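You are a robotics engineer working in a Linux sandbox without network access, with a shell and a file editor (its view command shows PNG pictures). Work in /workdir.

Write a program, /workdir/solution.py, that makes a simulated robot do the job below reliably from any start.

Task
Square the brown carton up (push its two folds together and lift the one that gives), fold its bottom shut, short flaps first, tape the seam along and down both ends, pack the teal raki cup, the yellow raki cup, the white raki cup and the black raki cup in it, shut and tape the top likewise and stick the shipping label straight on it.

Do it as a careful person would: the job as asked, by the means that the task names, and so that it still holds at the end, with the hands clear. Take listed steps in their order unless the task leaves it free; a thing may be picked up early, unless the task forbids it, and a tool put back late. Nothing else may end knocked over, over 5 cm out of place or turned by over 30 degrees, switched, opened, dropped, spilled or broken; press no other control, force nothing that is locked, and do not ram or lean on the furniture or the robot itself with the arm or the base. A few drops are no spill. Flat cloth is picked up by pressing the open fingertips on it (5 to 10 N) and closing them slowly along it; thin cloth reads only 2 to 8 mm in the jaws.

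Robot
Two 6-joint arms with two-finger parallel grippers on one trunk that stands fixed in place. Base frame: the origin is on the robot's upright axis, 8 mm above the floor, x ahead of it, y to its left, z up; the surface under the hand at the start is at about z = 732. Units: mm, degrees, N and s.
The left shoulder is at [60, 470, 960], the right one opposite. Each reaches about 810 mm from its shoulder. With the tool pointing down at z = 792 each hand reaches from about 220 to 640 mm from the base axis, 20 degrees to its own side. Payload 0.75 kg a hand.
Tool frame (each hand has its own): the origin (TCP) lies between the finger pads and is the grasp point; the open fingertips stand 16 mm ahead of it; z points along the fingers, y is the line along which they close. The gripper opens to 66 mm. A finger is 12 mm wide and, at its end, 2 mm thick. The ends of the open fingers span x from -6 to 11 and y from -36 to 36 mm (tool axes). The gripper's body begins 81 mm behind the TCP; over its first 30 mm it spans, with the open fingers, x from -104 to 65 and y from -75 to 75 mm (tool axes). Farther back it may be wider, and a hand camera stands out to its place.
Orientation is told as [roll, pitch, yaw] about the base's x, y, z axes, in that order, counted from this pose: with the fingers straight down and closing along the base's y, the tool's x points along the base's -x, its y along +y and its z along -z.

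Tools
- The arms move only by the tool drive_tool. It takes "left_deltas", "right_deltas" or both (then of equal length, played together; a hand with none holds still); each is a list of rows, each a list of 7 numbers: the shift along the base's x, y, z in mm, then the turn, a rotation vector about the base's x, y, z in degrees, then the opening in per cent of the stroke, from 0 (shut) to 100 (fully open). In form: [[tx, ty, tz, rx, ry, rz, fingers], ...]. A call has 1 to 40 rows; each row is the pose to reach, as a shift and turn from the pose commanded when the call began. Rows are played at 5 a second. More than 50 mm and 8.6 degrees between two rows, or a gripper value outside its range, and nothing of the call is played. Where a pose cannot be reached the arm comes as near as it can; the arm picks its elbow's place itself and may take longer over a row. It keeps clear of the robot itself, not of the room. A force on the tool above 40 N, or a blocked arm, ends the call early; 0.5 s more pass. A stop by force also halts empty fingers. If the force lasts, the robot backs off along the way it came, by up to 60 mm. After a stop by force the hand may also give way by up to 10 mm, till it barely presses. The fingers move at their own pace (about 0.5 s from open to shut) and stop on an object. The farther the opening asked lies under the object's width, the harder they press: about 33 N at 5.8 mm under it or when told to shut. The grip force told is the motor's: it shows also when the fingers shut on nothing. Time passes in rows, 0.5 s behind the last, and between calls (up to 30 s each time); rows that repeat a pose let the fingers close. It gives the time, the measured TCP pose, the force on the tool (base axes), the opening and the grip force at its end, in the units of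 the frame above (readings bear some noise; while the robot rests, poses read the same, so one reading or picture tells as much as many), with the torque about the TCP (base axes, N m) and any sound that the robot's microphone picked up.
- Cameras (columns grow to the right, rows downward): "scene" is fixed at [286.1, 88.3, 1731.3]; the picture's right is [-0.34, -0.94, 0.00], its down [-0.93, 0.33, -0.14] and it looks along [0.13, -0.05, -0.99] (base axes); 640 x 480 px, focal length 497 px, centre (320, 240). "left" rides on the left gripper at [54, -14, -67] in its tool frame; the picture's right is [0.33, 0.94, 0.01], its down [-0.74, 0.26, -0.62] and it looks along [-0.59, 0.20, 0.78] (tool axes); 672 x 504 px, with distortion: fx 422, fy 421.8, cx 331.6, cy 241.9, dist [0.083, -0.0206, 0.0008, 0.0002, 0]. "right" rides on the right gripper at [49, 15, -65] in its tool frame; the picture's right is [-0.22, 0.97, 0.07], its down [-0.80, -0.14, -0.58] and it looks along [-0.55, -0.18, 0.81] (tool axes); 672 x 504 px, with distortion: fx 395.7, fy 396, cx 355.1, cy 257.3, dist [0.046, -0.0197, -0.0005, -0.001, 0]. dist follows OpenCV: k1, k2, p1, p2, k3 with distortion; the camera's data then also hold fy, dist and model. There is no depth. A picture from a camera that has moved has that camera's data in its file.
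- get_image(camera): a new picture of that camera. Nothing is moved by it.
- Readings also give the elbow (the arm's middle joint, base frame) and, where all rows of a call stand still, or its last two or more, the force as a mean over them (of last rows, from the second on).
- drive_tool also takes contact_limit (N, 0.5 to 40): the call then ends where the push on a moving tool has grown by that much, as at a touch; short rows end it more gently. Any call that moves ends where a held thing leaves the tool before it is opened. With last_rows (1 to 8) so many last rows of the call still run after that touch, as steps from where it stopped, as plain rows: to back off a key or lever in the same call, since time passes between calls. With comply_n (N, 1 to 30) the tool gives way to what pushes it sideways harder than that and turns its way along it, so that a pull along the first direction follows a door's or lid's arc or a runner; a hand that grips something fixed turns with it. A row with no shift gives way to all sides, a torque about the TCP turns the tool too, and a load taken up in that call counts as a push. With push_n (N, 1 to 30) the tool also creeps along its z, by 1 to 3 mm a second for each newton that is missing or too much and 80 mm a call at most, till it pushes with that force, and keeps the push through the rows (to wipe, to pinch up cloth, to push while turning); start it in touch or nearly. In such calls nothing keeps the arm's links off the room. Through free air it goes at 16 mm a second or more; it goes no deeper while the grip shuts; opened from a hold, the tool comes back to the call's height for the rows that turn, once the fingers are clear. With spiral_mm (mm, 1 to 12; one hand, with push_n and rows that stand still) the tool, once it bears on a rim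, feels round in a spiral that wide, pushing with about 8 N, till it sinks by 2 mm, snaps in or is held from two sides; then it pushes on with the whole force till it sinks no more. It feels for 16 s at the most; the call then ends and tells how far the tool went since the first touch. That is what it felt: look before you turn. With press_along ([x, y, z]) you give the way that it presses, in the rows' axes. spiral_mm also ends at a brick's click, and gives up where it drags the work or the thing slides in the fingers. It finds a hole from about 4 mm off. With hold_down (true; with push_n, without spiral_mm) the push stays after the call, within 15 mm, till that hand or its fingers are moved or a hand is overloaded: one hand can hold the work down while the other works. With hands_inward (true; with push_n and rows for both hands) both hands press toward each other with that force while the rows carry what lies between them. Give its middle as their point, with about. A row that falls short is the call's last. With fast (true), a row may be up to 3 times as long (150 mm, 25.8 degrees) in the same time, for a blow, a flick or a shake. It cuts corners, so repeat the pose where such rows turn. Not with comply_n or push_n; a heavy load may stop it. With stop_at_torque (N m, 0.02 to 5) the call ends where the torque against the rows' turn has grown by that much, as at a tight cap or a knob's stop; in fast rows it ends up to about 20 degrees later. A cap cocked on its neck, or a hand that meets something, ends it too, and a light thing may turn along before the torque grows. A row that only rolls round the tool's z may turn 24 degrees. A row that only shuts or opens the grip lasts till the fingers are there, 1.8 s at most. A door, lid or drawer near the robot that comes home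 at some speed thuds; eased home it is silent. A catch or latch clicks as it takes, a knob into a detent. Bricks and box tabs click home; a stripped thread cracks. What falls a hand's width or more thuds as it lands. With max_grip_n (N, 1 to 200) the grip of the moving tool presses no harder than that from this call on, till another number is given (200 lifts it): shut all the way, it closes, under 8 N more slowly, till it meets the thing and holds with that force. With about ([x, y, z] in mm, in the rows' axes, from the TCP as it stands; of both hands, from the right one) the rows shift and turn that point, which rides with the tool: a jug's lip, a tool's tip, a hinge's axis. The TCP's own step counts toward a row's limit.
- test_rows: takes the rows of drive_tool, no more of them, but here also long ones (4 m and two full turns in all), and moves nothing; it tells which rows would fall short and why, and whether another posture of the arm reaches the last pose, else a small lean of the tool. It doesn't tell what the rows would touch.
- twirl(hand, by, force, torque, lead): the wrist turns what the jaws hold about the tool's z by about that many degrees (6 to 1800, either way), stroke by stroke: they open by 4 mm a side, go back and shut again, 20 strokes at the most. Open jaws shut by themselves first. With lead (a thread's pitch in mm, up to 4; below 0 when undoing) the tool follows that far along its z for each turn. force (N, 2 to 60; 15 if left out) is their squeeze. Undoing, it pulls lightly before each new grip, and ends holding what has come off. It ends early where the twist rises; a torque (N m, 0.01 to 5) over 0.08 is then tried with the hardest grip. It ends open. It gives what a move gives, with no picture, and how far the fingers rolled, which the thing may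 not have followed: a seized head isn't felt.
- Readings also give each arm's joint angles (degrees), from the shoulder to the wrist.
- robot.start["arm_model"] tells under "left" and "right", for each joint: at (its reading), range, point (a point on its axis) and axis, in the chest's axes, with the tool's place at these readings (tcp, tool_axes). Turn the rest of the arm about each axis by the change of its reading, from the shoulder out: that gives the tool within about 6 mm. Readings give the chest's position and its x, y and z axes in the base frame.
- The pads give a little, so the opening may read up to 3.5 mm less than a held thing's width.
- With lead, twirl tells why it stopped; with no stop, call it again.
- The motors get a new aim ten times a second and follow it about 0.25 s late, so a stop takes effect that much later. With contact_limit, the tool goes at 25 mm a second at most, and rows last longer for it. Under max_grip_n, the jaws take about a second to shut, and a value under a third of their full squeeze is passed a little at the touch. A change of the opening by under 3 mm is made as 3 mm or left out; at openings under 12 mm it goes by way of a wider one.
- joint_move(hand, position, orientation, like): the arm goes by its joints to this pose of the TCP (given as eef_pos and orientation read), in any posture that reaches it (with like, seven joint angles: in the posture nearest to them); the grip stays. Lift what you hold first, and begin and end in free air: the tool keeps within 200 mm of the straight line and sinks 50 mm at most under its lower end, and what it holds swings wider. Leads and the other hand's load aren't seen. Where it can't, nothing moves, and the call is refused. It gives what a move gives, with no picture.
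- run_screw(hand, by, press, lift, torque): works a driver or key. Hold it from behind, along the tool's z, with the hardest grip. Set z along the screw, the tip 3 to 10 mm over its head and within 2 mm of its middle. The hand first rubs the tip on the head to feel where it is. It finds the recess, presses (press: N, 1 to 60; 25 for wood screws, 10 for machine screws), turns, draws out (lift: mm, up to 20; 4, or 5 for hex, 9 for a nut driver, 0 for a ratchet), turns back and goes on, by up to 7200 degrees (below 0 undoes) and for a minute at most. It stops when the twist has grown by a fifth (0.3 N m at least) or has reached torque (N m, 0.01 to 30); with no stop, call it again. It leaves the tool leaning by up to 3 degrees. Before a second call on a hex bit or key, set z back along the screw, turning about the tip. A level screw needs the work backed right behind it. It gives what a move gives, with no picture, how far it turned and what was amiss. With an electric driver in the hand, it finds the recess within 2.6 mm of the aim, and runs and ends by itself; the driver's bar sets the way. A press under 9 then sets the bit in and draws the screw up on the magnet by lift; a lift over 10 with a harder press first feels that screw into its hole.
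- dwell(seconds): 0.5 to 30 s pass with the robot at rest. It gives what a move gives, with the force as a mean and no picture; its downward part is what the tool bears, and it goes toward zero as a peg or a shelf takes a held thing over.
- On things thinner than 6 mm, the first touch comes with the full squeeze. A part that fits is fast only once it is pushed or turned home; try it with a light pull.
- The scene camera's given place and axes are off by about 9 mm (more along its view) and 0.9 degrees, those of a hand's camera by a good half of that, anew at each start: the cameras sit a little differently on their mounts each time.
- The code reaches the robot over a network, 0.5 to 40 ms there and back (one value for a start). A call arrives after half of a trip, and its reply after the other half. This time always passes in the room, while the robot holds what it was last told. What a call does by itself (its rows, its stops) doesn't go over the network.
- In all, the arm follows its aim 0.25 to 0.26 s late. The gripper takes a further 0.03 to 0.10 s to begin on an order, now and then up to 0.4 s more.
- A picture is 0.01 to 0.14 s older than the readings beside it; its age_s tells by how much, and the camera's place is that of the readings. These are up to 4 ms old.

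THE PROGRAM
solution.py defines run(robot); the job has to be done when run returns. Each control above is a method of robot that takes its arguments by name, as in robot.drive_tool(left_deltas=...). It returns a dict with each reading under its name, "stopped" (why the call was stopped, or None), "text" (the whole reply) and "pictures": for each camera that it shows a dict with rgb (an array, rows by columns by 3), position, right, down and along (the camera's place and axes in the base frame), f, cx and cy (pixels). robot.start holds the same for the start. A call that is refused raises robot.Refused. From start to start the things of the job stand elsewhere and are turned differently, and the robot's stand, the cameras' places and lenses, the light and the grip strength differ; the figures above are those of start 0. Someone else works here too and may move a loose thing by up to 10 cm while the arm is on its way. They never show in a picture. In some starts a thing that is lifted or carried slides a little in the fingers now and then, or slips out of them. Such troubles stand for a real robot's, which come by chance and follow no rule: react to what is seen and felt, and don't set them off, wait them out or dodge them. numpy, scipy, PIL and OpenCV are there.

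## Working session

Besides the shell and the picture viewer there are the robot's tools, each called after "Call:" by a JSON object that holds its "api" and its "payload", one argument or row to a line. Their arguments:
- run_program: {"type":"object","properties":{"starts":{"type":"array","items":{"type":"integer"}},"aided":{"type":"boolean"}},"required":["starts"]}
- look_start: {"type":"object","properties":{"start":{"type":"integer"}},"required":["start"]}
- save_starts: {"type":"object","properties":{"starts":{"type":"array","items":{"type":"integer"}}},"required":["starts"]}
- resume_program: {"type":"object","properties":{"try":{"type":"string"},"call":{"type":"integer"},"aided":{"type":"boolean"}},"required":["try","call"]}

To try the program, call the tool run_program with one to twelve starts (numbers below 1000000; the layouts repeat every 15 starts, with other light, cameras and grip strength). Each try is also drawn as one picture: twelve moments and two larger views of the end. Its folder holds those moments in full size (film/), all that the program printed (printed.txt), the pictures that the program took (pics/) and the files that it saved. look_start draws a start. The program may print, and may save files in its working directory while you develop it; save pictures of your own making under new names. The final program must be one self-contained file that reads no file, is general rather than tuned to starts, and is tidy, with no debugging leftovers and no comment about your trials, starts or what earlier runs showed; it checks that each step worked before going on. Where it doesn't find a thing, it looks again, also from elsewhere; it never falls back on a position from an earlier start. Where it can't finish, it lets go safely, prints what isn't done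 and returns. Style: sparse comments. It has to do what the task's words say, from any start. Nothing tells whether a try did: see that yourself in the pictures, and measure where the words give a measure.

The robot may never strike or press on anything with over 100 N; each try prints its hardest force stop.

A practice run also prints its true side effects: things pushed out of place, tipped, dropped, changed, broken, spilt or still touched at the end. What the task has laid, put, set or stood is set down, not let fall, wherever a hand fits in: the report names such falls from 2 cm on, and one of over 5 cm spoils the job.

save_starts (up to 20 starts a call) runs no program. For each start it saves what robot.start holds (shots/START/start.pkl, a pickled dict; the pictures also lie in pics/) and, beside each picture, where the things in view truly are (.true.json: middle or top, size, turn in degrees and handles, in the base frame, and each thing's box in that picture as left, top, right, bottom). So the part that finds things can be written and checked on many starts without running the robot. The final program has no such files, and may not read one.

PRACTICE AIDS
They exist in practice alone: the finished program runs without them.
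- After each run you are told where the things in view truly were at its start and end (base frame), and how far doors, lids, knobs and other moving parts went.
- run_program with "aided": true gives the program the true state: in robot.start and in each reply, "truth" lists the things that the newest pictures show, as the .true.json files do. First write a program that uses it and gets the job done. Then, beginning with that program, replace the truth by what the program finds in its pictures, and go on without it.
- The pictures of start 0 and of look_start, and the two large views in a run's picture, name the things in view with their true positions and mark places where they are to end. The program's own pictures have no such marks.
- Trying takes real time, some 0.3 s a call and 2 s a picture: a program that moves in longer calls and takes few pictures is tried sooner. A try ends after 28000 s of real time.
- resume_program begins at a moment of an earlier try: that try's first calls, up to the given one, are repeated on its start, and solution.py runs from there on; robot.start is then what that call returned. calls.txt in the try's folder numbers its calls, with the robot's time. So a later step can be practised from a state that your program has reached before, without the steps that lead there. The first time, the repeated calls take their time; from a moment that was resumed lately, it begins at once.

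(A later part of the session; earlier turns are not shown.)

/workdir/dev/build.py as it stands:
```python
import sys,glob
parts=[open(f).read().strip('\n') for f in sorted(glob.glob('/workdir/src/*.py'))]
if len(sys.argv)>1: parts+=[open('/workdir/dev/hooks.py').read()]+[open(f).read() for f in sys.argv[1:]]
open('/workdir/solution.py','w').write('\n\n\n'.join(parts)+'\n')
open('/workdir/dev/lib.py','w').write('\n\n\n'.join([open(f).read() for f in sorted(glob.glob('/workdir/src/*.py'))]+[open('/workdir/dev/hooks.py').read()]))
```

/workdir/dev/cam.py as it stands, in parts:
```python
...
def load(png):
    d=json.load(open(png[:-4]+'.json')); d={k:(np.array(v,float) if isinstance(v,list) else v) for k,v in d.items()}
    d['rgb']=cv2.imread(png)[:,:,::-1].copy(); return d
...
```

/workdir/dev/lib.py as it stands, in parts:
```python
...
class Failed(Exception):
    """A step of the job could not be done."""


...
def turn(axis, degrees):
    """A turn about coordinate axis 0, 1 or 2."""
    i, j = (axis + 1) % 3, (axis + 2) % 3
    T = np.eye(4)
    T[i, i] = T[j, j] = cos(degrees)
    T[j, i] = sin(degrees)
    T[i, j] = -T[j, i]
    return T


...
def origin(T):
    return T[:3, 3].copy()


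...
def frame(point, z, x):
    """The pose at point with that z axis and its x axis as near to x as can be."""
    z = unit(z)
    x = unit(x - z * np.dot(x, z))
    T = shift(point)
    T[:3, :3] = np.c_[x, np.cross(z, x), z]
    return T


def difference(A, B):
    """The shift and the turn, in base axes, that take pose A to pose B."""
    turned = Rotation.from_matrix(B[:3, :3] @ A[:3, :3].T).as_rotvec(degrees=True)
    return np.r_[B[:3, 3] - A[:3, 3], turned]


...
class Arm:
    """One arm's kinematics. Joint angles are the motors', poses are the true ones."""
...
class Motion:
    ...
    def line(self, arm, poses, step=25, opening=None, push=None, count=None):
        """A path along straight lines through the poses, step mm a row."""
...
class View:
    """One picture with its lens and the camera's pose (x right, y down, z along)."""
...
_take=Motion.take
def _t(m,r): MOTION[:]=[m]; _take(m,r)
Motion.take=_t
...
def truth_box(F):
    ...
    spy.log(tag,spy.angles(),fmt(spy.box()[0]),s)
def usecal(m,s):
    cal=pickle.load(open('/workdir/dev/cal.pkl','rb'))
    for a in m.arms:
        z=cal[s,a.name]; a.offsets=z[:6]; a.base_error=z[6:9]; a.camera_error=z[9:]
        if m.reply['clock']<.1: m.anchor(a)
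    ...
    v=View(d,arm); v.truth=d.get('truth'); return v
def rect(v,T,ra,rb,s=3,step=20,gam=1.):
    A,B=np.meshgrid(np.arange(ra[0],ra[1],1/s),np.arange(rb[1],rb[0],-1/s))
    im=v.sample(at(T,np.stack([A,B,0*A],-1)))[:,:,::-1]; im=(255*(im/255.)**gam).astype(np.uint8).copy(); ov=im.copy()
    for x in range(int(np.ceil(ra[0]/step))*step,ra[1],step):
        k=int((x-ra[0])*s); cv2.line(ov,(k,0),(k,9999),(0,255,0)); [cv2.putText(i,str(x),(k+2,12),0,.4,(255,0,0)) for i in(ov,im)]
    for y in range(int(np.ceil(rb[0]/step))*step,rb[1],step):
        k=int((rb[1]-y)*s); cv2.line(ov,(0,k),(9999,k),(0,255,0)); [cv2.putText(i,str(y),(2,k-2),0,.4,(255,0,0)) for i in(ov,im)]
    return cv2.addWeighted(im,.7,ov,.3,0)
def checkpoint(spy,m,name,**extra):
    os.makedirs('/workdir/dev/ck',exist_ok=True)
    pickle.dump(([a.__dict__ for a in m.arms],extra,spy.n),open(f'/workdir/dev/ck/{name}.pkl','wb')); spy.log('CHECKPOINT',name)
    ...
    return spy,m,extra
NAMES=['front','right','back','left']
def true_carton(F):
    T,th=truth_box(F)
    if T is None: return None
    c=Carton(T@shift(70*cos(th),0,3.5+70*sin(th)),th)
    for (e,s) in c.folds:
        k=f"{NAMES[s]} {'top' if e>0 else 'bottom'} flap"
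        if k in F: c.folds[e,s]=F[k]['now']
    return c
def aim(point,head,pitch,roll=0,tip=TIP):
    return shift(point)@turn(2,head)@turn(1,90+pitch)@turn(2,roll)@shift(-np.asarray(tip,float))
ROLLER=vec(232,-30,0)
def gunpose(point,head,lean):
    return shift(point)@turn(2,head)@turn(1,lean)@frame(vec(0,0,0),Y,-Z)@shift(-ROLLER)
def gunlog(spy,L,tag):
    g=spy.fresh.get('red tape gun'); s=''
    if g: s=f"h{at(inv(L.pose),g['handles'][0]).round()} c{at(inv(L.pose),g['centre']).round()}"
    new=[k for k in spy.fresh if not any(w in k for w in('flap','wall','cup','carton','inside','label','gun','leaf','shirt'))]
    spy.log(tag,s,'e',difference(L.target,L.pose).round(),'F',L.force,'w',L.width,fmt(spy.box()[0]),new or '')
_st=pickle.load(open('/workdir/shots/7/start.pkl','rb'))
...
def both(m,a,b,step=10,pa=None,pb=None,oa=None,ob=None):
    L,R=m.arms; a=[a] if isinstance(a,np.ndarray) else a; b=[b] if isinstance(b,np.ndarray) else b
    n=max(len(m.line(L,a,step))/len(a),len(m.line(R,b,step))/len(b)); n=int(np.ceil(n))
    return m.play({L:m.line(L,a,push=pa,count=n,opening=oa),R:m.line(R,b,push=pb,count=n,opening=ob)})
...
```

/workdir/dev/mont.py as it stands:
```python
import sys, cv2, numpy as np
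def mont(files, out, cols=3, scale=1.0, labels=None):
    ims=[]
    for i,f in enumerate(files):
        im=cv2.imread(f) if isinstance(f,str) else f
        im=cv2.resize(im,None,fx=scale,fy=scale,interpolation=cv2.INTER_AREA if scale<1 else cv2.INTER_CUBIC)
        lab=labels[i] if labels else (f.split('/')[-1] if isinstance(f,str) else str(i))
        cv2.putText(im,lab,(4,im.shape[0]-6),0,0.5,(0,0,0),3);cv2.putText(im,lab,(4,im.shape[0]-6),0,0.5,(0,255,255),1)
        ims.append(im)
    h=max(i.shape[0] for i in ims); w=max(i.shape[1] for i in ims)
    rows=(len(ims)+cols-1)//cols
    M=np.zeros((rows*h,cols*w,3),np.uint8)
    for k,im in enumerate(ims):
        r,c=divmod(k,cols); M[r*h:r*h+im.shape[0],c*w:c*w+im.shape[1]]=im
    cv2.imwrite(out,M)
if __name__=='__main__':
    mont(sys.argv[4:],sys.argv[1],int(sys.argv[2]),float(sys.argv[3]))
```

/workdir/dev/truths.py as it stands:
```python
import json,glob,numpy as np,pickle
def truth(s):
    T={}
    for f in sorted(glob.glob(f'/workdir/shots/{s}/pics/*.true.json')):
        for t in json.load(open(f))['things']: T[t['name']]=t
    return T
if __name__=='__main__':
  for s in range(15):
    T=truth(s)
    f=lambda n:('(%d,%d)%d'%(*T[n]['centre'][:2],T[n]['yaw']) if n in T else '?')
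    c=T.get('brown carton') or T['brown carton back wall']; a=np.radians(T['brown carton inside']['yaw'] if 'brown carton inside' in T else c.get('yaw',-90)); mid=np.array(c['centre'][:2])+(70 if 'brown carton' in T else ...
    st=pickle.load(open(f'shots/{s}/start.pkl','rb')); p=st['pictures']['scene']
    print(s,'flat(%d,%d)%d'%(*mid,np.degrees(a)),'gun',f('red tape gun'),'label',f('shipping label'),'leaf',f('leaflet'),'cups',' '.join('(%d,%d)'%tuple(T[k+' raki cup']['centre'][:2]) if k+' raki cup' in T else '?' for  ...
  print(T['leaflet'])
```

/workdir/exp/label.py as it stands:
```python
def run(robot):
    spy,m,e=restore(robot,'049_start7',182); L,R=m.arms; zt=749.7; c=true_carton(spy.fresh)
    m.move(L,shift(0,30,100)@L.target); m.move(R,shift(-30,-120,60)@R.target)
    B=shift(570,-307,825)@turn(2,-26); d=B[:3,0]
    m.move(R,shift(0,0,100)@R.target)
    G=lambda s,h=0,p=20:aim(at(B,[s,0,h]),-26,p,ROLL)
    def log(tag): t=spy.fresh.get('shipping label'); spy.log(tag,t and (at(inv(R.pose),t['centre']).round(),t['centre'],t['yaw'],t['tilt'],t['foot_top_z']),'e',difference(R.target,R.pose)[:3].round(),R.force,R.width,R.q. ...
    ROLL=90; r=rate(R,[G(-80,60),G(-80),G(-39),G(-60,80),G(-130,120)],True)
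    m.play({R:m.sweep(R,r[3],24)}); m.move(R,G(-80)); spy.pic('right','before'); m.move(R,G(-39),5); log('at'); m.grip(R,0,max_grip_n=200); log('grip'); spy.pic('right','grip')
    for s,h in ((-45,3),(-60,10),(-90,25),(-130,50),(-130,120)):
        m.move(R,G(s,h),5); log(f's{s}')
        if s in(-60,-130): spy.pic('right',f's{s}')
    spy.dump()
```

```bash
cd /workdir && ls runs/005_start7/my | head -70 | tr '\n' ' '; python3 dev/mont.py view/a.png 6 0.4 runs/005_start7/my/*.png; python3 -c "
import pickle,numpy as np; np.set_printoptions(precision=1,suppress=True,linewidth=200)
for k,v in pickle.load(open('dev/cal.pkl','rb')).items(): print(k,v)"; python3 -c "
import json,glob; d=json.load(open(sorted(glob.glob('runs/005_start7/my/*.json'))[1])); print(d.keys())"
```

```text
left00.json left00.png left01.json left01.png left02.json left02.png left03.json left03.png left04.json left04.png left05.json left05.png left06.json left06.png left07.json left07.png left08.json left08.png left09.json left09.png left10.json left10.png left11.json left11.png left12.json left12.png left13.json left13.png left14.json left14.png left15.json left15.png left16.json left16.png left17.json left17.png left18.json left18.png left19.json left19.png left20.json left20.png left21.json left21.png left22.json left22.png left23.json left23.png left24.json left24.png left25.json left25.png right00.json right00.png right01.json right01.png right02.json right02.png right03.json right03.png right04.json right04.png right05.json right05.png right06.json right06.png right07.json right07.png right08.json right08.png (7, 'left') [ 1.1  0.1  0.2 -3.4  1.4  0.9  6.  -2.3 -0.1 -3.7  0.3  7.9  0.2 -0.  -0.1]
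(7, 'right') [ 1.1 -0.1  0.2 -3.3 -0.7 -4.6 -1.4  1.8 -0.7  1.5 -1.3 -5.4  0.1 -0.2 -0.4]
(3, 'left') [ 0.5 -0.2  0.5 -1.8  1.8  1.8  8.1 -2.  -0.1  5.2  0.3  0.7 -0.1 -0.6  0.1]
(3, 'right') [ 1.5  0.3 -0.6 -4.7 -0.5 -0.8 -4.7  3.1 -1.8  3.6 -2.7  6.6 -0.4 -0.7 -0.2]
(14, 'left') [-0.2  0.3 -0.4  0.4 -0.5 -2.8 -3.6  0.   0.   6.9  1.9  1.3 -0.2 -0.7  0.1]
(14, 'right') [-0.5  0.1 -0.2  1.6  0.3  0.6 -0.2 -1.3  0.2 -5.5  1.1  4.2 -0.1 -0.4 -0.1]
dict_keys(['position', 'right', 'down', 'along', 'f', 'cx', 'cy', 'fy', 'dist', 'model', 'age_s', 'state', 'truth'])
```

View /workdir/view/a.png

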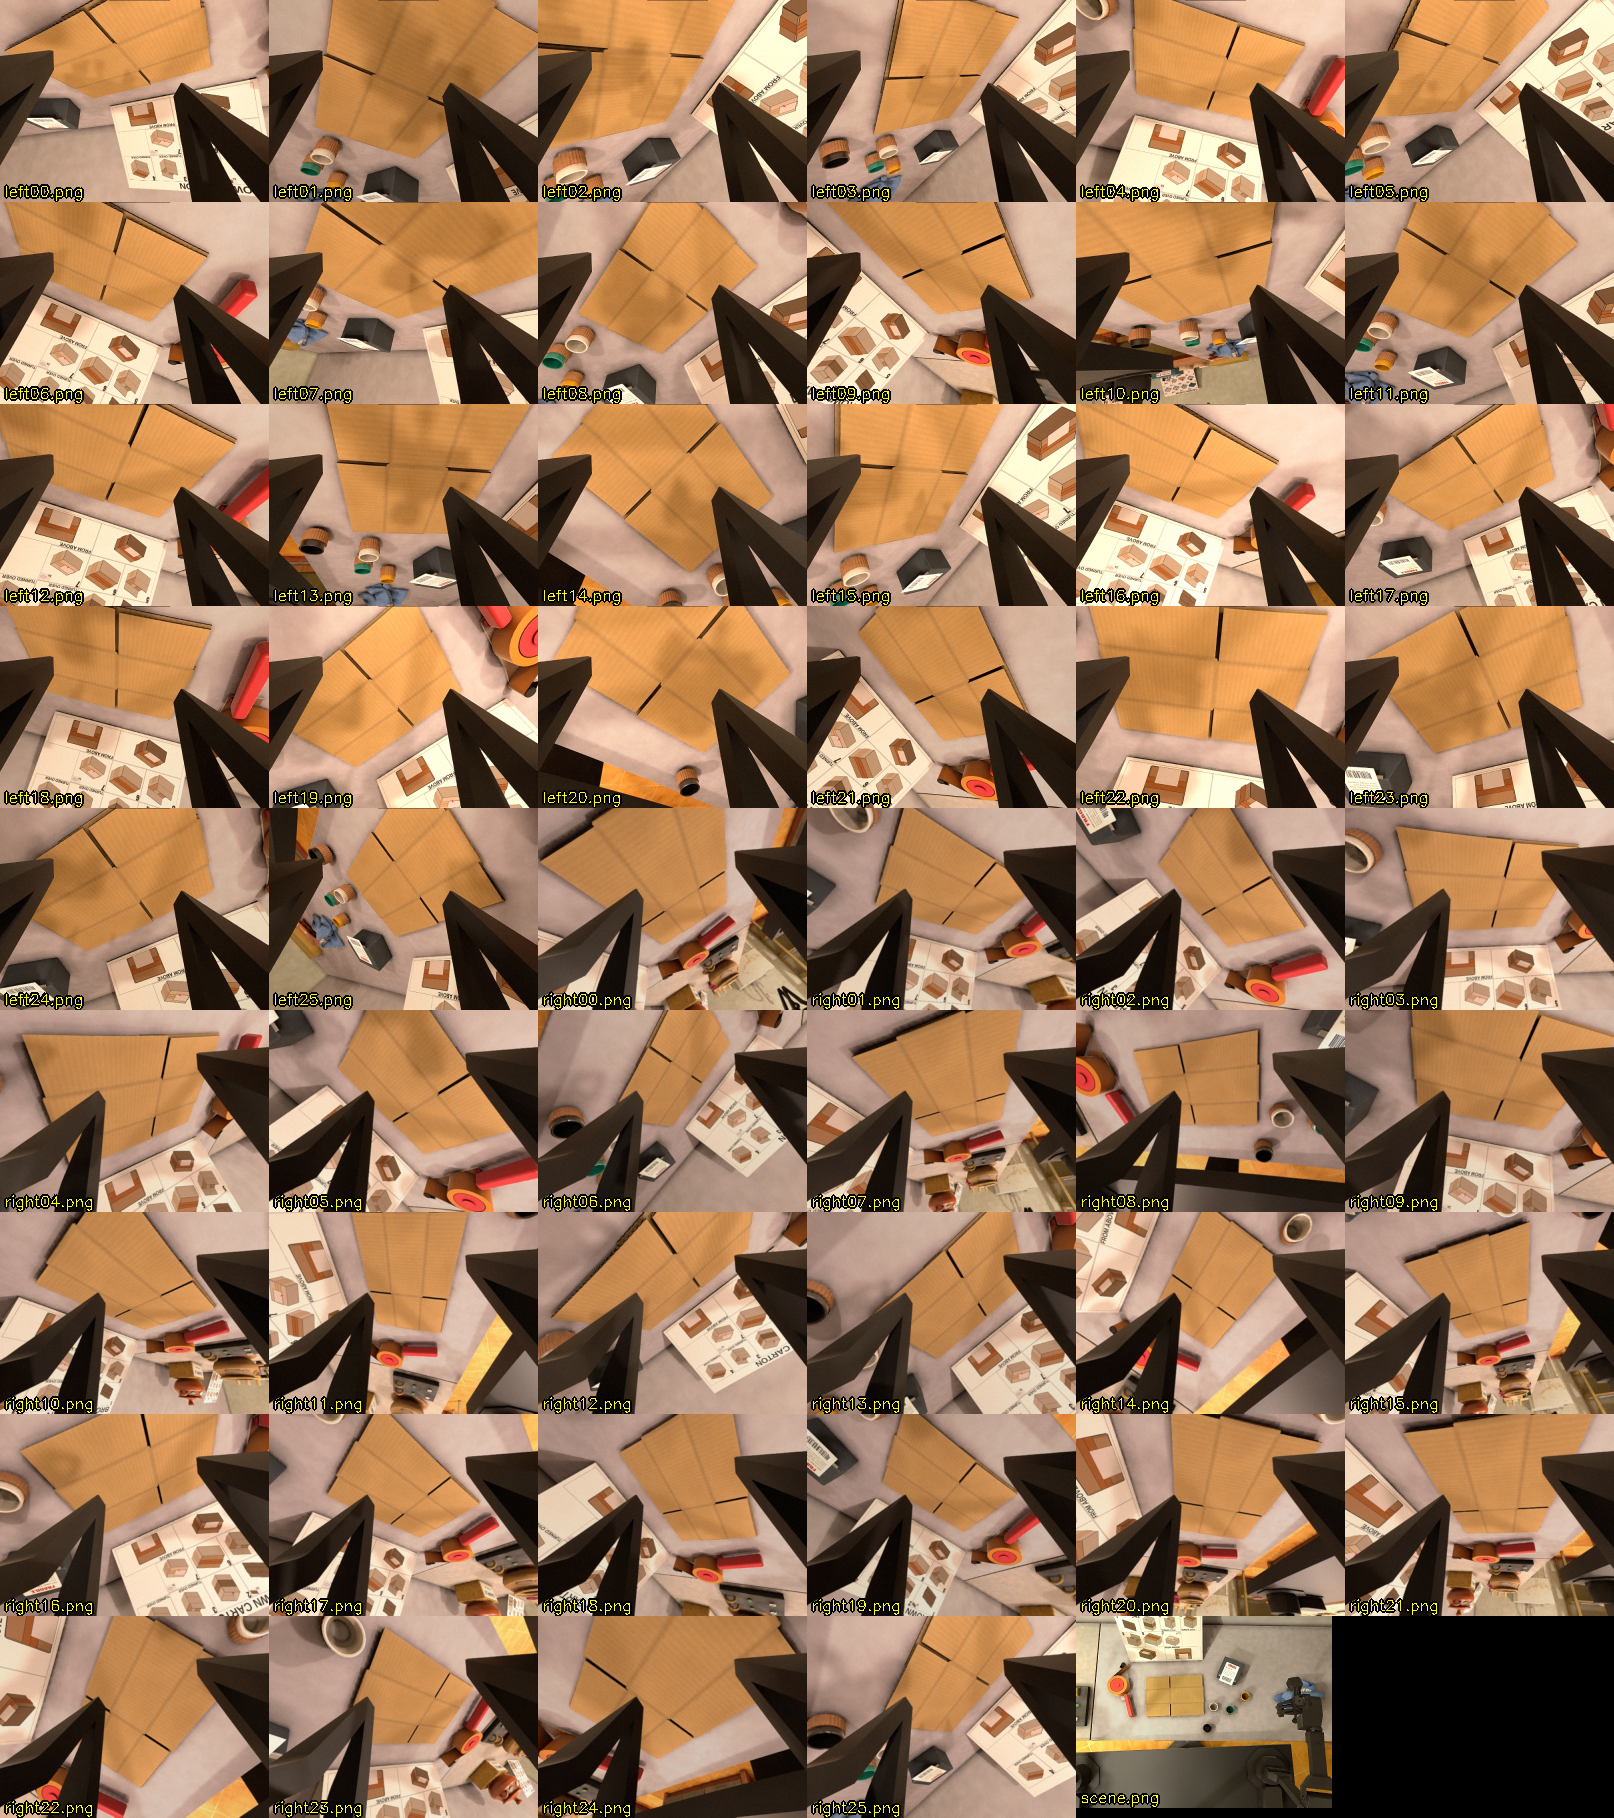

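Call:
{"api": "save_starts", "payload": {
  "starts": [15,19,22,37,1012]
}}

```text
shots/15: start.pkl, pics/000_scene.true.json, pics/000_right.true.json, pics/000_left.true.json
shots/19: start.pkl, pics/000_scene.true.json, pics/000_right.true.json, pics/000_left.true.json
shots/22: start.pkl, pics/000_scene.true.json, pics/000_right.true.json, pics/000_left.true.json
shots/37: start.pkl, pics/000_scene.true.json, pics/000_right.true.json, pics/000_left.true.json
shots/1012: start.pkl, pics/000_scene.true.json, pics/000_right.true.json, pics/000_left.true.json
```

```bash
cd /workdir && sed -i 's/for s in range(15):/for s in (0,15,4,19,7,22,37,1012):/; /print(T\[.leaflet.\])/d' dev/truths.py && python3 dev/truths.py; python3 - <<'E'
import sys; sys.path.insert(0,'dev')
from lib import *
for s in list(range(15))+[15,19,22,37,1012]:
    st=pickle.load(open(f'shots/{s}/start.pkl','rb')); o=[]
    for n in('left','right'):
        v=View(st['pictures'][n],Arm(n,st)); o+=[origin(v.mount).round(),(v.mount[:3,2]*100).round(),round(v.focal[0]),v.rgb.shape[1]]
    print(s,*o,np.round(st['left_eef_pos']),np.round(st['right_eef_pos']),st['chest position'])
E
```

```text
0 flat(432,253)-112 gun ? label (425,-184)-102 leaf ? cups (612,187) (536,-60) (313,-170) (346,64) cam [ 286.   88. 1731.] 497 []
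15 flat(432,253)-112 gun ? label (425,-184)-102 leaf ? cups (612,187) (536,-60) (313,-170) (346,64) cam [ 310. -178. 1684.] 548 []
4 flat(365,82)-87 gun ? label (575,-321)-57 leaf ? cups (313,-239) (393,-349) (561,-103) (435,-173) cam [ 130.  719. 1444.] 539 []
19 flat(366,81)-87 gun ? label (575,-321)-57 leaf ? cups (313,-239) (393,-349) (561,-103) (435,-173) cam [ 214.  137. 1834.] 488 []
7 flat(472,1)-90 gun ? label (570,-307)-116 leaf ? cups (374,-305) (446,-394) (393,-216) (278,-176) cam [ 228. -132. 1818.] 473 []
22 flat(472,1)-90 gun ? label (570,-307)-116 leaf ? cups (374,-305) (446,-394) (393,-216) (278,-176) cam [  92. -203. 2146.] 659 []
37 flat(472,1)-90 gun ? label (570,-307)-116 leaf ? cups (374,-305) (446,-394) (393,-216) (278,-176) cam [ 242.   58. 1805.] 570 []
1012 flat(472,1)-90 gun ? label (570,-307)-116 leaf ? cups (374,-305) (446,-394) (393,-216) (278,-176) cam [  89.  166. 2118.] 659 []
0 [ 53. -15. -67.] [-59.  20.  78.] 422 672 [ 49.  15. -64.] [-55. -18.  81.] 396 672 [422. 263. 985.] [ 286.  -32. 1036.] [0.1, 0.0, 960.0]
1 [ 51.  -9. -65.] [-57.  20.  80.] 436 672 [ 52.  14. -67.] [-57. -15.  80.] 369 672 [ 265.  118. 1066.] [ 387. -153.  978.] [0.2, 0.0, 960.0]
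2 [ 49. -19. -66.] [-61.  17.  78.] 389 672 [ 48.  15. -63.] [-53. -12.  84.] 421 672 [ 305.  180. 1062.] [ 354. -682. 1026.] [0.0, -0.0, 959.9]
3 [ 49. -13. -67.] [-62.  21.  75.] 364 672 [ 50.  15. -63.] [-59. -22.  77.] 369 672 [ 282.   66. 1078.] [ 347. -233. 1069.] [-0.1, -0.1, 960.0]
4 [ 53. -16. -66.] [-59.   9.  80.] 381 672 [ 51.   7. -67.] [-63. -21.  75.] 404 672 [347.  61. 994.] [ 353. -224. 1053.] [0.0, -0.0, 960.1]
5 [ 49. -18. -68.] [-53.  20.  82.] 400 672 [ 55.  16. -67.] [-63. -10.  77.] 412 672 [ 288.   20. 1056.] [ 412. -383. 1033.] [-0.1, 0.1, 959.9]
6 [ 54. -17. -70.] [-57.  21.  79.] 371 672 [ 54.  11. -65.] [-58. -10.  81.] 369 672 [ 369.  194. 1001.] [ 334. -111.  994.] [-0.1, -0.1, 959.9]
7 [ 53. -10. -69.] [-61.  22.  76.] 419 672 [ 45.  10. -63.] [-59. -21.  78.] 344 672 [ 351.   35. 1002.] [ 430. -370. 1028.] [0.0, 0.0, 960.0]
8 [ 45. -12. -67.] [-62.  17.  77.] 394 672 [ 46.  18. -62.] [-55. -20.  81.] 428 672 [ 262.  124. 1081.] [344. -71. 990.] [-0.1, -0.1, 959.8]
9 [ 53. -11. -68.] [-62.  13.  78.] 438 672 [ 49.  16. -69.] [-60. -10.  79.] 374 672 [332. 122. 984.] [ 307. -175. 1058.] [0.1, 0.0, 960.0]
10 [ 47. -20. -65.] [-63.  11.  77.] 361 672 [ 51.  19. -63.] [-58. -22.  78.] 353 672 [ 277.   83. 1053.] [ 378. -175.  993.] [-0.1, 0.0, 960.0]
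11 [ 49. -18. -66.] [-62.  11.  78.] 365 672 [ 50.  20. -64.] [-65. -14.  75.] 380 672 [ 353.  225. 1028.] [ 337. -103. 1039.] [-0.2, 0.0, 959.9]
12 [ 45. -12. -66.] [-61.  20.  77.] 339 672 [ 50.   7. -67.] [-54. -18.  82.] 359 672 [ 328.  132. 1050.] [ 328. -130.  989.] [0.1, 0.1, 959.8]
13 [ 47. -10. -69.] [-56.  17.  81.] 351 672 [ 55.  11. -66.] [-56. -11.  82.] 388 672 [ 369.  196. 1007.] [ 355. -681. 1041.] [-0.1, 0.0, 960.1]
14 [ 48. -12. -70.] [-58.  20.  79.] 419 672 [ 49.  18. -63.] [-56. -13.  82.] 370 672 [ 280.   74. 1053.] [ 364. -205. 1018.] [0.0, 0.1, 959.9]
15 [ 54. -18. -70.] [-57.  16.  80.] 347 672 [ 58.  10. -68.] [-62.  -9.  78.] 334 672 [ 373.  258. 1042.] [ 280.  -66. 1025.] [0.1, 0.0, 960.1]
19 [ 46.  -9. -65.] [-63.  16.  76.] 372 672 [ 52.  16. -63.] [-56.  -8.  83.] 409 672 [ 285.   46. 1061.] [ 346. -235. 1033.] [-0.2, 0.1, 960.0]
22 [ 52. -15. -66.] [-57.  12.  81.] 412 672 [ 43.  14. -61.] [-53. -15.  83.] 363 672 [352.  16. 981.] [ 363. -284.  998.] [-0.1, -0.0, 960.1]
37 [ 54. -18. -68.] [-58.  14.  80.] 373 672 [ 55.  13. -65.] [-53. -14.  84.] 423 672 [352.  25. 955.] [ 366. -271. 1088.] [0.1, -0.1, 960.0]
1012 [ 54. -12. -68.] [-54.  20.  82.] 398 672 [ 57.   9. -67.] [-52. -15.  84.] 368 672 [352.   4. 955.] [ 332. -361. 1059.] [0.1, 0.1, 960.1]
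```

```bash
cd /workdir && mkdir -p old && cp -r src old/src && cp dev/hooks.py old/
cat > src/10_geometry.py <<'E'
import itertools
from collections import namedtuple

import cv2
import numpy as np
from scipy import ndimage
from scipy.optimize import least_squares
from scipy.sparse.csgraph import dijkstra
from scipy.spatial.transform import Rotation

X, Y, Z = np.eye(3)


class Failed(Exception):
    """A step of the job could not be done."""


# ---------------------------------------------------------------- geometry

def sin(degrees):
    return np.sin(np.radians(degrees))


def cos(degrees):
    return np.cos(np.radians(degrees))


def atan2(y, x):
    return np.degrees(np.arctan2(y, x))


def wrap(degrees, period=360):
    return (degrees + period / 2) % period - period / 2


def norm(v):
    return np.linalg.norm(v, axis=-1)


def unit(v):
    v = np.asarray(v, float)
    return v / np.maximum(norm(v), 1e-9)[..., None]


def vec(*values):
    return np.stack(np.broadcast_arrays(*values), -1).astype(float)


def grid(*axes):
    return vec(*np.meshgrid(*axes, indexing="ij"))


def shift(*v):
    v = np.asarray(v[0], float) if len(v) == 1 else vec(*v)
    T = np.tile(np.eye(4), v.shape[:-1] + (1, 1))
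    T[..., :3, 3] = v
    return T


def turn(axis, degrees):
    """A turn about coordinate axis 0, 1 or 2."""
    i, j = (axis + 1) % 3, (axis + 2) % 3
    T = np.tile(np.eye(4), np.shape(degrees) + (1, 1))
    T[..., i, i] = T[..., j, j] = cos(degrees)
    T[..., j, i] = sin(degrees)
    T[..., i, j] = -T[..., j, i]
    return T


def place(x, y, z, yaw):
    return shift(x, y, z) @ turn(2, yaw)


def inv(T):
    return np.linalg.inv(T)


def origin(T):
    return T[..., :3, 3].copy()


def along(T, directions):
    return np.asarray(directions, float) @ np.swapaxes(T[..., :3, :3], -1, -2)


def at(T, points):
    return along(T, points) + (origin(T) if np.ndim(points) == 1 else origin(T)[..., None, :])


def heading(T):
    return atan2(T[..., 1, 0], T[..., 0, 0])


def frame(point, z, x):
    """The pose at point with that z axis and its x axis as near to x as can be."""
    z = unit(z)
    x = unit(x - z * np.dot(x, z))
    T = shift(point)
    T[:3, :3] = np.c_[x, np.cross(z, x), z]
    return T


def difference(A, B):
    """The shift and the turn, in base axes, that take pose A to pose B."""
    turned = Rotation.from_matrix(B[:3, :3] @ A[:3, :3].T).as_rotvec(degrees=True)
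    return np.r_[origin(B) - origin(A), turned]


def nudged(T, delta):
    out = shift(origin(T) + delta[..., :3])
    out[..., :3, :3] = Rotation.from_rotvec(delta[..., 3:], degrees=True).as_matrix() @ T[..., :3, :3]
    return out


def distance(A, B):
    d = difference(A, B)
    return max(norm(d[:3]), 4 * norm(d[3:]))


def between(A, B, count):
    return nudged(A, np.linspace(0, 1, count + 1)[1:, None] * difference(A, B))


def box(pose, low, high):
    """A box as the pose of its middle and its half sizes."""
    return pose @ shift(np.add(low, high) / 2), np.subtract(high, low) / 2


def gap_to(boxes, points):
    gaps = np.full(points.shape[:-1], np.inf)
    for pose, half in boxes:
        beyond = np.abs(at(inv(pose), points)) - half
        gaps = np.minimum(gaps, norm(np.maximum(beyond, 0)) + np.minimum(beyond.max(-1), 0))
    return gaps


def hidden(boxes, points, eye):
    """Which of the points the boxes hide from the eye."""
    out = np.zeros(points.shape[:-1], bool)
    for pose, half in boxes:
        local = at(inv(pose), points)
        ray = at(inv(pose), eye) - local + 1e-9
        a, b = (-half - local) / ray, (half - local) / ray
        out |= np.minimum(a, b).max(-1).clip(0) < np.maximum(a, b).min(-1).clip(None, 1)
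    return out
E
cat > src/20_arm.py <<'E'
# -------------------------------------------------------------------- arms

UPPER_ARM = vec(59.55, 0, 300)
FOREARM = 300.0
HAND = 199.8
STROKE = 66.0
TIP = vec(1.5, 0, 16)
LIMITS = np.array([[-175, 175], [-104, 70], [14, 178], [-175, 175], [-105, 126], [-175, 175]])
# The soft joints: degrees lost to friction, then per N m: more friction, own weight, load.
LAG = vec(0.26, 0.2, 0.25, 0.16, 0.15, 0.33)
RUB = vec(0.1, 0.078, 0.058, 0.1, 0.1, 0.1)
SAG = vec(0, 0.158, 0.155, 0.62, 0.3, 1.0)
GIVE = vec(1.1, 0.2, 0.22, 0.8, 0.45, 1.5)
# Shapes as balls (x, y, z, radius).
FINGER_SHAPE = np.array([[1.5, 2, 10, 6], [1.5, 4, -2, 9], [1.5, 7, -16, 13], [-10, 12, -38, 16], [13, 12, -38, 16]])
HAND_SHAPE = np.array([[x, y, -78, 18] for x in (-13, 15) for y in (-60, -30, 0, 30, 60)] + [
    [-50, 0, -125, 25], [-94, 0, -115, 32], [0, -15, -115, 35], [0, 15, -115, 35], [0, 0, -160, 40], [0, 0, -200, 45]])
FOREARM_SHAPE = np.array([[0, 0, z, 42] for z in range(0, 300, 50)])

Leg = namedtuple("Leg", "arm poses opening pushes")


def pointing(point, head, pitch, roll=0):
    """The hand with its fingertips at point; without roll, they stand side by side."""
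    return shift(point) @ turn(2, head) @ turn(1, 90 + pitch) @ turn(2, roll) @ shift(-TIP)


class Arm:
    """One arm's kinematics. Joint angles are the motors', poses are the true ones."""

    def __init__(self, name, start):
        self.name = name
        self.sign = -1 if name == "left" else 1
        self.shoulder = np.add(start["chest position"], start["arm_model"][name]["point"][1])
        self.offsets = np.zeros(6)
        self.base_error = np.zeros(3)
        self.camera_error = np.zeros(6)
        self.load = None
        self.held_shape = np.zeros((0, 4))
        self.read(start)
        self.opening = self.width
        self.halt()

    def read(self, reply):
        name = self.name
        self.told = shift(reply[name + "_eef_pos"])
        turned = Rotation.from_euler("xyz", reply[name + "_orientation"], degrees=True)
        self.told[:3, :3] = turned.as_matrix() @ np.diag([-1, 1, -1])
        angles = np.delete(reply[name + "_joint angles"], 2)
        self.q = self.solve(self.told, np.sign(angles[4])) if abs(angles[4]) > 3 else angles
        self.width = reply[name + "_width"]
        self.force = np.array(reply[name + "_ft_force"])

    def halt(self):
        """The arm is now told to stay about where it is."""
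        self.goal, self.sense, self.push = self.q, np.zeros(6), np.zeros(6)
        self.aim = self.command(self.q, self.sense, self.push)
        self.anchored = False

    def links(self, q):
        upper = shift(self.shoulder) @ turn(2, self.sign * q[..., 0]) @ turn(1, q[..., 1])
        fore = upper @ shift(UPPER_ARM) @ turn(1, q[..., 2])
        wrist = fore @ shift(0, 0, FOREARM) @ turn(2, self.sign * q[..., 3])
        tool = wrist @ turn(1, q[..., 4]) @ turn(2, self.sign * q[..., 5]) @ shift(0, 0, HAND)
        return upper, fore, wrist, tool

    def solve(self, T, bent):
        """The ideal arm's joint angles for a pose, with the wrist bent one way (1) or the other (-1)."""
        w = at(T, [0, 0, -HAND]) - self.shoulder
        a, b = norm(UPPER_ARM), FOREARM
        d = np.clip(norm(w), 50, a + b - 1e-3)
        waist, lean = atan2(w[..., 1], w[..., 0]), atan2(norm(w[..., :2]), w[..., 2])
        upper = lean - np.degrees(np.arccos((a * a + d * d - b * b) / (2 * a * d))) - atan2(*UPPER_ARM[::2])
        fore = lean + np.degrees(np.arccos((b * b + d * d - a * a) / (2 * b * d)))
        M = turn(1, -fore) @ turn(2, -waist) @ T
        roll, twist = atan2(bent * M[..., 1, 2], bent * M[..., 0, 2]), atan2(bent * M[..., 2, 1], -bent * M[..., 2, 0])
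        bend = bent * atan2(norm(M[..., :2, 2]), M[..., 2, 2])
        return vec(self.sign * waist, upper, fore - upper, self.sign * roll, bend, self.sign * twist)

    def fk(self, q):
        return shift(self.base_error) @ self.links(q + self.offsets)[3]

    def ik(self, T, bent=None):
        bent = bent or np.sign(self.goal[4] + self.offsets[4])
        return self.solve(shift(-self.base_error) @ T, bent) - self.offsets

    @staticmethod
    def margin(q):
        """Degrees left to the nearest joint stop, to the stretched elbow or to the straight wrist."""
        return np.minimum(np.minimum(q - LIMITS[:, 0], LIMITS[:, 1] - q).min(-1), np.abs(q[..., 4]) - 5)

    def shape(self, q, opening):
        """The middles and radii of balls that make up the forearm, the hand and what it holds."""
        _, fore, _, tool = self.links(q + self.offsets)
        finger = FINGER_SHAPE + [0, opening / 2, 0, 0]
        hand = np.vstack([finger, finger * [1, -1, 1, 1], [54, 14 * self.sign, -75, 20], HAND_SHAPE, self.held_shape])
        middles = np.concatenate([at(tool, hand[:, :3]), at(fore, FOREARM_SHAPE[:, :3])], -2)
        return middles + self.base_error, np.r_[hand[:, 3], FOREARM_SHAPE[:, 3]]

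    def command(self, q, sense, push):
        """The pose to ask for so that the joints come to q and the tool exerts push (N, N mm)."""
        upper, fore, wrist, tool = self.links(q)
        s = self.sign
        axes = np.array([s * Z, upper[:3, 1], upper[:3, 1], s * fore[:3, 2], wrist[:3, 1], s * tool[:3, 2]])
        pivots = np.array([origin(T) for T in (upper, upper, fore, wrist, wrist, wrist)])

        def torque(point, force, last=5):
            return (np.cross(point - pivots, force) * axes).sum(1) * (np.arange(6) <= last) / 1000

        weight = (torque(at(upper, [21, 0, 228]), -7.8 * Z, 1) + torque(at(fore, [0, 0, 187]), -7.2 * Z, 2)
                  + torque(at(tool, [-10, 0, -95]), -7.8 * Z))
        load = torque(origin(tool), push[:3]) + axes @ push[3:] / 1000
        if self.load:
            load += torque(at(tool, self.load[1]), self.load[0] * Z)
        return self.links(q - SAG * weight + GIVE * load + (LAG + RUB * np.abs(load - weight)) * sense)[3]

    def to(self, poses, opening=None, push=(0, 0, 0)):
        """A leg for Motion.move: straight through the poses, with one push or one for each."""
        poses = np.reshape(poses, (-1, 4, 4))
        pushes = np.zeros((len(poses), 6))
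        pushes[:, :np.shape(push)[-1]] = push
        return Leg(self, poses, self.opening if opening is None else opening, pushes)

    @property
    def pose(self):
        return self.fk(self.q)

    @property
    def target(self):
        return self.fk(self.goal)
E
cat > src/25_motion.py <<'E'
# ------------------------------------------------------------------ motion

def shape_gap(a, b):
    return (norm(a[0][..., :, None, :] - b[0][..., None, :, :]) - a[1][:, None] - b[1]).min((-1, -2))


def route(start, end, detours, weights, clearance, wanted):
    """The shortest way by some of the detours that keeps the wanted clearance, but near its ends."""
    nodes = np.vstack([start, end, detours])
    first, last = clearance(nodes[:2]) - 2

    def free(q):
        near_ends = np.minimum(first + 0.1 * norm((q - start) * weights), last + 0.1 * norm((q - end) * weights))
        return clearance(q) >= np.minimum(wanted, near_ends)

    nodes = nodes[free(nodes) | (np.arange(len(nodes)) < 2)]
    lengths = norm((nodes[:, None] - nodes) * weights) + 10
    checked = set()
    for _ in range(1500):
        before = dijkstra(lengths, indices=1, return_predecessors=True)[1]
        if before[0] < 0:
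            break
        way = [0]
        while way[-1] != 1:
            way.append(before[way[-1]])
        for a, b in set(zip(way, way[1:])) - checked:
            if not free(np.linspace(nodes[a], nodes[b], int(lengths[a, b] / 12) + 3)[1:-1]).all():
                lengths[a, b] = lengths[b, a] = 0
                break
            checked.add((a, b))
        else:
            return nodes[way]
    return None


class Motion:
    """Moves the arms through a room that is known as named lists of boxes."""

    def __init__(self, robot):
        self.robot = robot
        self.left, self.right = self.arms = [Arm(name, robot.start) for name in ("left", "right")]
        self.room = {"trunk": [box(np.eye(4), [-400, -650, 600], [202, 650, 832])]}
        self.heard = ""
        self.random = np.random.default_rng(0)

    def take(self, reply):
        self.heard += " ".join(line for line in reply["text"].split("\n") if line.startswith("heard"))
        for arm in self.arms:
            arm.read(reply)
        return reply

    def other(self, arm):
        return self.right if arm is self.left else self.left

    def obstacles(self, ignore=()):
        return [b for name, boxes in self.room.items() if name not in ignore for b in boxes]

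    def clearance(self, arm, q, opening, ignore=()):
        shape, other = arm.shape(q, opening), self.other(arm)
        gap = (gap_to(self.obstacles(ignore), shape[0]) - shape[1]).min(-1)
        return gap if "arm" in ignore else np.minimum(gap, shape_gap(shape, other.shape(other.goal, other.opening)))

    def rate(self, arm, poses, opening, ignore=()):
        """How easily the hand passes through the poses (below 0: not), and its joint angles at the first."""
        dense = np.concatenate([poses[:1]] + [between(A, B, int(distance(A, B) / 15) + 1)
                                              for A, B in zip(poses, poses[1:])])
        rated = []
        for bent in (1, -1):
            q = arm.ik(dense, bent)
            ease = min(arm.margin(q).min(), 45 - np.abs(np.diff(q, axis=0)).max(initial=0), 15)
            rated.append((ease - 0.01 * np.abs(q[0] - arm.goal).max(), ease, q))
        _, ease, q = max(rated, key=lambda r: r[0])
        return min(ease, self.clearance(arm, q, opening, ignore).min()), q[0]

    def choose(self, arm, options, opening, ignore=()):
        """Of {key: poses}, the key of the easiest; earlier ones and near ones go first."""
        rated = []
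        for rank, (key, poses) in enumerate(options.items()):
            ease, q = self.rate(arm, poses, opening, ignore)
            if ease > 0:
                rated.append((ease - 3 * rank / len(options) - 0.01 * np.abs(q - arm.goal).max(), key))
        if not rated:
            raise Failed(f"the {arm.name} hand has no room to work")
        return max(rated, key=lambda r: r[0])[1]

    def play(self, paths, **options):
        """Plays rows of (joint angles, opening, push) on one arm or on both."""
        self.heard = ""
        state = {arm: (arm.aim, arm.goal, arm.sense, arm.opening, arm.push) for arm in paths}
        rows = []
        for k in range(max(len(path) for path in paths.values())):
            before, state = state, {}
            for arm, path in paths.items():
                q, opening, push = path[min(k, len(path) - 1)]
                sense = np.clip(before[arm][2] + (q - before[arm][1]) / 0.08, -1, 1)
                state[arm] = (arm.command(q, sense, push), q, sense, opening, push)
            parts = int(max(distance(before[arm][0], state[arm][0]) for arm in paths) / 33) + 1
            aims = {arm: between(before[arm][0], state[arm][0], parts) for arm in paths}
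            rows += [{arm: (aims[arm][i],) + state[arm][1:] for arm in paths} for i in range(parts)]
        for first in range(0, len(rows), 40):
            batch = rows[first:first + 40]
            deltas = {arm.name + "_deltas": [
                np.r_[difference(arm.aim, row[arm][0]), np.clip(row[arm][3] / STROKE * 100, 0, 100)].tolist()
                for row in batch] for arm in paths}
            reply = self.take(self.robot.drive_tool(**deltas, **options))
            for arm in paths:
                arm.aim, arm.goal, arm.sense, arm.opening, arm.push = batch[-1][arm]
            short = [arm for arm in paths if arm.name + " hand out of reach" in reply["text"]]
            for arm in short:
                arm.anchored = False
            if reply["stopped"] or any(distance(arm.pose, arm.target) > 20 for arm in short):
                for arm in paths:
                    arm.halt()
                raise Failed(reply["stopped"] or "a hand fell short")

    def move(self, *legs, step=25, **options):
        """Moves the hands along their legs together, by up to step mm a row."""
        paths = {leg.arm: [] for leg in legs}
        here = {leg.arm: leg.arm.target for leg in legs}
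        for k in range(len(legs[0].poses)):
            count = int(max(distance(here[leg.arm], leg.poses[k]) for leg in legs) / step) + 1
            for arm, poses, opening, pushes in legs:
                angles = arm.ik(between(here[arm], poses[k], count))
                if arm.margin(angles).min() < min(-2, arm.margin(arm.goal) - 1):
                    raise Failed(f"the {arm.name} hand cannot reach {origin(poses[k]).round()}")
                paths[arm] += [(q, opening, pushes[k]) for q in angles]
                here[arm] = poses[k]
        self.play(paths, **options)

    def grip(self, arms, opening, **options):
        self.play({arm: [(arm.goal, opening, arm.push)] * 3 for arm in arms}, **options)

    def way(self, arm, end, opening, ignore):
        """Joint angles that lead clear of everything from where the arm is to end."""
        detours = [arm.ik(shift(0, 0, up) @ arm.fk(q) @ shift(0, 0, -back), np.sign(q[4]))
                   for q in (arm.goal, end) for up in (0, 40, 100, 180) for back in (0, 40, 100)]
        mixed = arm.goal + (end - arm.goal) * self.random.uniform(0, 1, (150, 6))
        mixed += self.random.normal([-5, -15, -5, 0, 0, 0], [15, 15, 15, 15, 20, 15], mixed.shape)
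        detours = np.vstack([detours, mixed])
        for wanted in (30, 15, 5):
            found = route(arm.goal, end, detours[arm.margin(detours) > 2], vec(9, 9, 7, 3, 4, 2),
                          lambda q: self.clearance(arm, q, max(opening, arm.width), ignore), wanted)
            if found is not None:
                return found
        raise Failed(f"the {arm.name} hand finds no free way")

    def go(self, arm, end, opening=None, ignore=(), step=7):
        """Takes the arm to these joint angles by a free way."""
        opening = arm.opening if opening is None else opening
        nodes = self.way(arm, end, opening, ignore)
        angles = []
        for a, b in zip(nodes, nodes[1:]):
            share = np.linspace(0, 1, int(np.abs(b - a).max() / step) + 2)[1:]
            q = a + share[:, None] * (b - a)
            if a[4] * b[4] < 0:
                # A straight wrist cannot tell roll from twist, so both rest while it passes through.
                q = np.linspace(a, b, 2 * len(q) + 1)[1:]
                moving = np.cumsum(np.r_[np.abs(q[:-1, 4]) > 10, True])
                q[:, 3::2] = a[3::2] + np.outer(moving / moving[-1], (b - a)[3::2])
                q = q[np.abs(q[:, 4]) > 2]
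            angles += list(q)
        self.play({arm: [(q, opening, np.zeros(6)) for q in angles]})
        if not arm.anchored or np.abs(arm.q - end).max() > 8:
            self.anchor(arm)

    def reach(self, arm, poses, opening=None, ignore=(), step=7):
        """Goes to the first of the poses in a posture from which it can follow the others."""
        opening = arm.opening if opening is None else opening
        q = self.rate(arm, np.reshape(poses, (-1, 4, 4)), opening)[1]
        if arm.margin(q) < -2:
            raise Failed(f"the {arm.name} hand cannot reach its work")
        self.go(arm, q, opening, ignore, step)

    def anchor(self, arm):
        """Rows count from the commanded pose, so make that a known one."""
        aim = arm.command(arm.goal, arm.sense, arm.push)
        angles = Rotation.from_matrix(aim[:3, :3] @ np.diag([-1, 1, -1])).as_euler("xyz", degrees=True)
        try:
            self.take(self.robot.joint_move(hand=arm.name, position=origin(aim).tolist(),
                                            orientation=angles.tolist(), like=np.insert(arm.goal, 2, 0).tolist()))
            arm.aim, arm.anchored = aim, True
        except self.robot.Refused:
            arm.aim = arm.command(arm.q, arm.sense, arm.push)
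        if np.abs(arm.q - arm.goal).max() > 20:
            arm.halt()
            raise Failed(f"the {arm.name} arm did not get to its place")
E
cat > src/40_carton.py <<'E'
# ------------------------------------------------------------------ carton

LENGTH, WIDTH, CARD, FLAP = 190.0, 140.0, 3.5, 70.8
HALF_HEIGHT = 47.5
FRONT, RIGHT, BACK, LEFT = SIDES = range(4)
CREASES = (45.7, 41.7, 45.7, 41.7)


class Carton:
    """Its frame lies in the middle: x toward the right wall, y toward the back wall, z toward the mouth.

    The mouth is the end that is worked on. The folds are its four flaps' angles; the other end is open or sealed.
    """

    def __init__(self, pose, shear, folds=(0, 0, 0, 0), sealed=False):
        self.pose, self.shear, self.folds, self.sealed = pose, shear, np.array(folds, float), sealed

    def but(self, **changes):
        return Carton(**{**vars(self), **changes})

    def corner(self, index):
        slant = WIDTH / 2 * vec(cos(self.shear), sin(self.shear), 0)
        return (-1, 1, 1, -1)[index % 4] * LENGTH / 2 * X + (-1, -1, 1, 1)[index % 4] * slant

    def wall(self, side):
        """The frame in the middle of a wall's card: z outward, y toward the mouth."""
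        a, b = self.corner(side), self.corner(side + 1)
        return self.pose @ frame((a + b) / 2, np.cross(b - a, Z), b - a) @ shift(0, 0, CARD / 2)

    def flap(self, side, fold=None, end=1):
        """The frame in the middle of a flap's crease: z outward, y toward its free edge."""
        fold = self.folds[side] if fold is None else fold
        return self.wall(side) @ turn(2, 90 - 90 * end) @ shift(0, CREASES[side], 0) @ turn(0, -fold)

    def panels(self):
        boxes = []
        for side in SIDES:
            half = vec((WIDTH if side % 2 else LENGTH) / 2, CREASES[side], CARD / 2)
            boxes.append((self.wall(side), half))
            for hinge in (self.flap(side), self.flap(side, 90 * self.sealed, -1)):
                boxes.append((hinge @ shift(0, FLAP / 2, 0), vec(half[0] - 2.9, FLAP / 2, CARD / 2)))
        return boxes
E
python3 - <<'E'
import re
s=open('/workdir/dev/hooks.py').read()
head=s[:s.index('def usecal')]
rect=s[s.index('def rect('):s.index('def checkpoint')]
tail='''
NAMES=['front','right','back','left']
def true_carton(F,top=False):
    T,th=truth_box(F)
    if T is None: return None
    P=T@shift(70*cos(th),0,3.5+70*sin(th))@turn(0,90)
    g=lambda s,e:F.get(f'{NAMES[s]} {e} flap',{}).get('now',0)
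    if top: return Carton(P@turn(0,180),180-th,[g(s,'top') for s in(2,1,0,3)],True)
    return Carton(P,th,[g(s,'bottom') for s in range(4)])
_st=pickle.load(open('/workdir/shots/7/start.pkl','rb'))
def loadview(png,arms=None):
    d=json.load(open(png[:-4]+'.json')); d['rgb']=cv2.imread(png)[:,:,::-1].copy(); arm=None
    cam=d.get('camera') or os.path.basename(png)[:-4].rstrip('0123456789')
    if cam!='scene':
        st=dict(_st); st.update(d['state']); arm=arms[cam] if arms else Arm(cam,st); arm.read(st)
    v=View(d,arm); v.truth=d.get('truth'); v.name=os.path.basename(png)[:-4]; v.state=d.get('state'); return v
def newarms(): return {n:Arm(n,_st) for n in('left','right')}
MOUNT={n:View(_st['pictures'][n],Arm(n,_st)).mount for n in('left','right')}
'''
open('/workdir/dev/hooks.py','w').write(head.replace("MOTION[:]=[m]; _take(m,r)","MOTION[:]=[m]; return _take(m,r)")+rect+tail)
E
python3 dev/build.py exp/label.py && python3 - <<'E'
import sys,time; sys.path.insert(0,'/workdir/dev')
from lib import *
import lib
class R: start=lib._st
m=Motion(R); a=m.left
q=np.random.uniform(-60,60,(5,6)); q[:,2]+=90
print(np.abs(a.ik(a.fk(q),1)-q).max(1),np.abs(a.ik(a.fk(q),-1)-q).max(1),q[:,4])
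m.room['table']=[box(np.eye(4),[200,-900,600],[1200,900,750])]; m.room['c']=Carton(place(400,150,866,-90),90).panels()
a.goal=a.ik(pointing([400,350,770],-90,60),1); t=time.time(); print(m.way(a,a.ik(pointing([400,-10,800],-40,80),1),60,()),time.time()-t)
E
```

```text
[180.   0. 180.   0. 180.] [  0. 180. 180. 180.   0.] [-15.9  41.  -36.5  39.7 -15.1]
[[   2.3   24.2  122.9   47.7   42.5 -126.4]
 [   5.1   23.3  106.8   43.6   12.3  -83.3]
 [  61.3   34.3   35.4    2.6   29.7 -114.3]
 [  55.6   50.2   58.    -3.    62.2   16.8]] 1.8527336120605469
```

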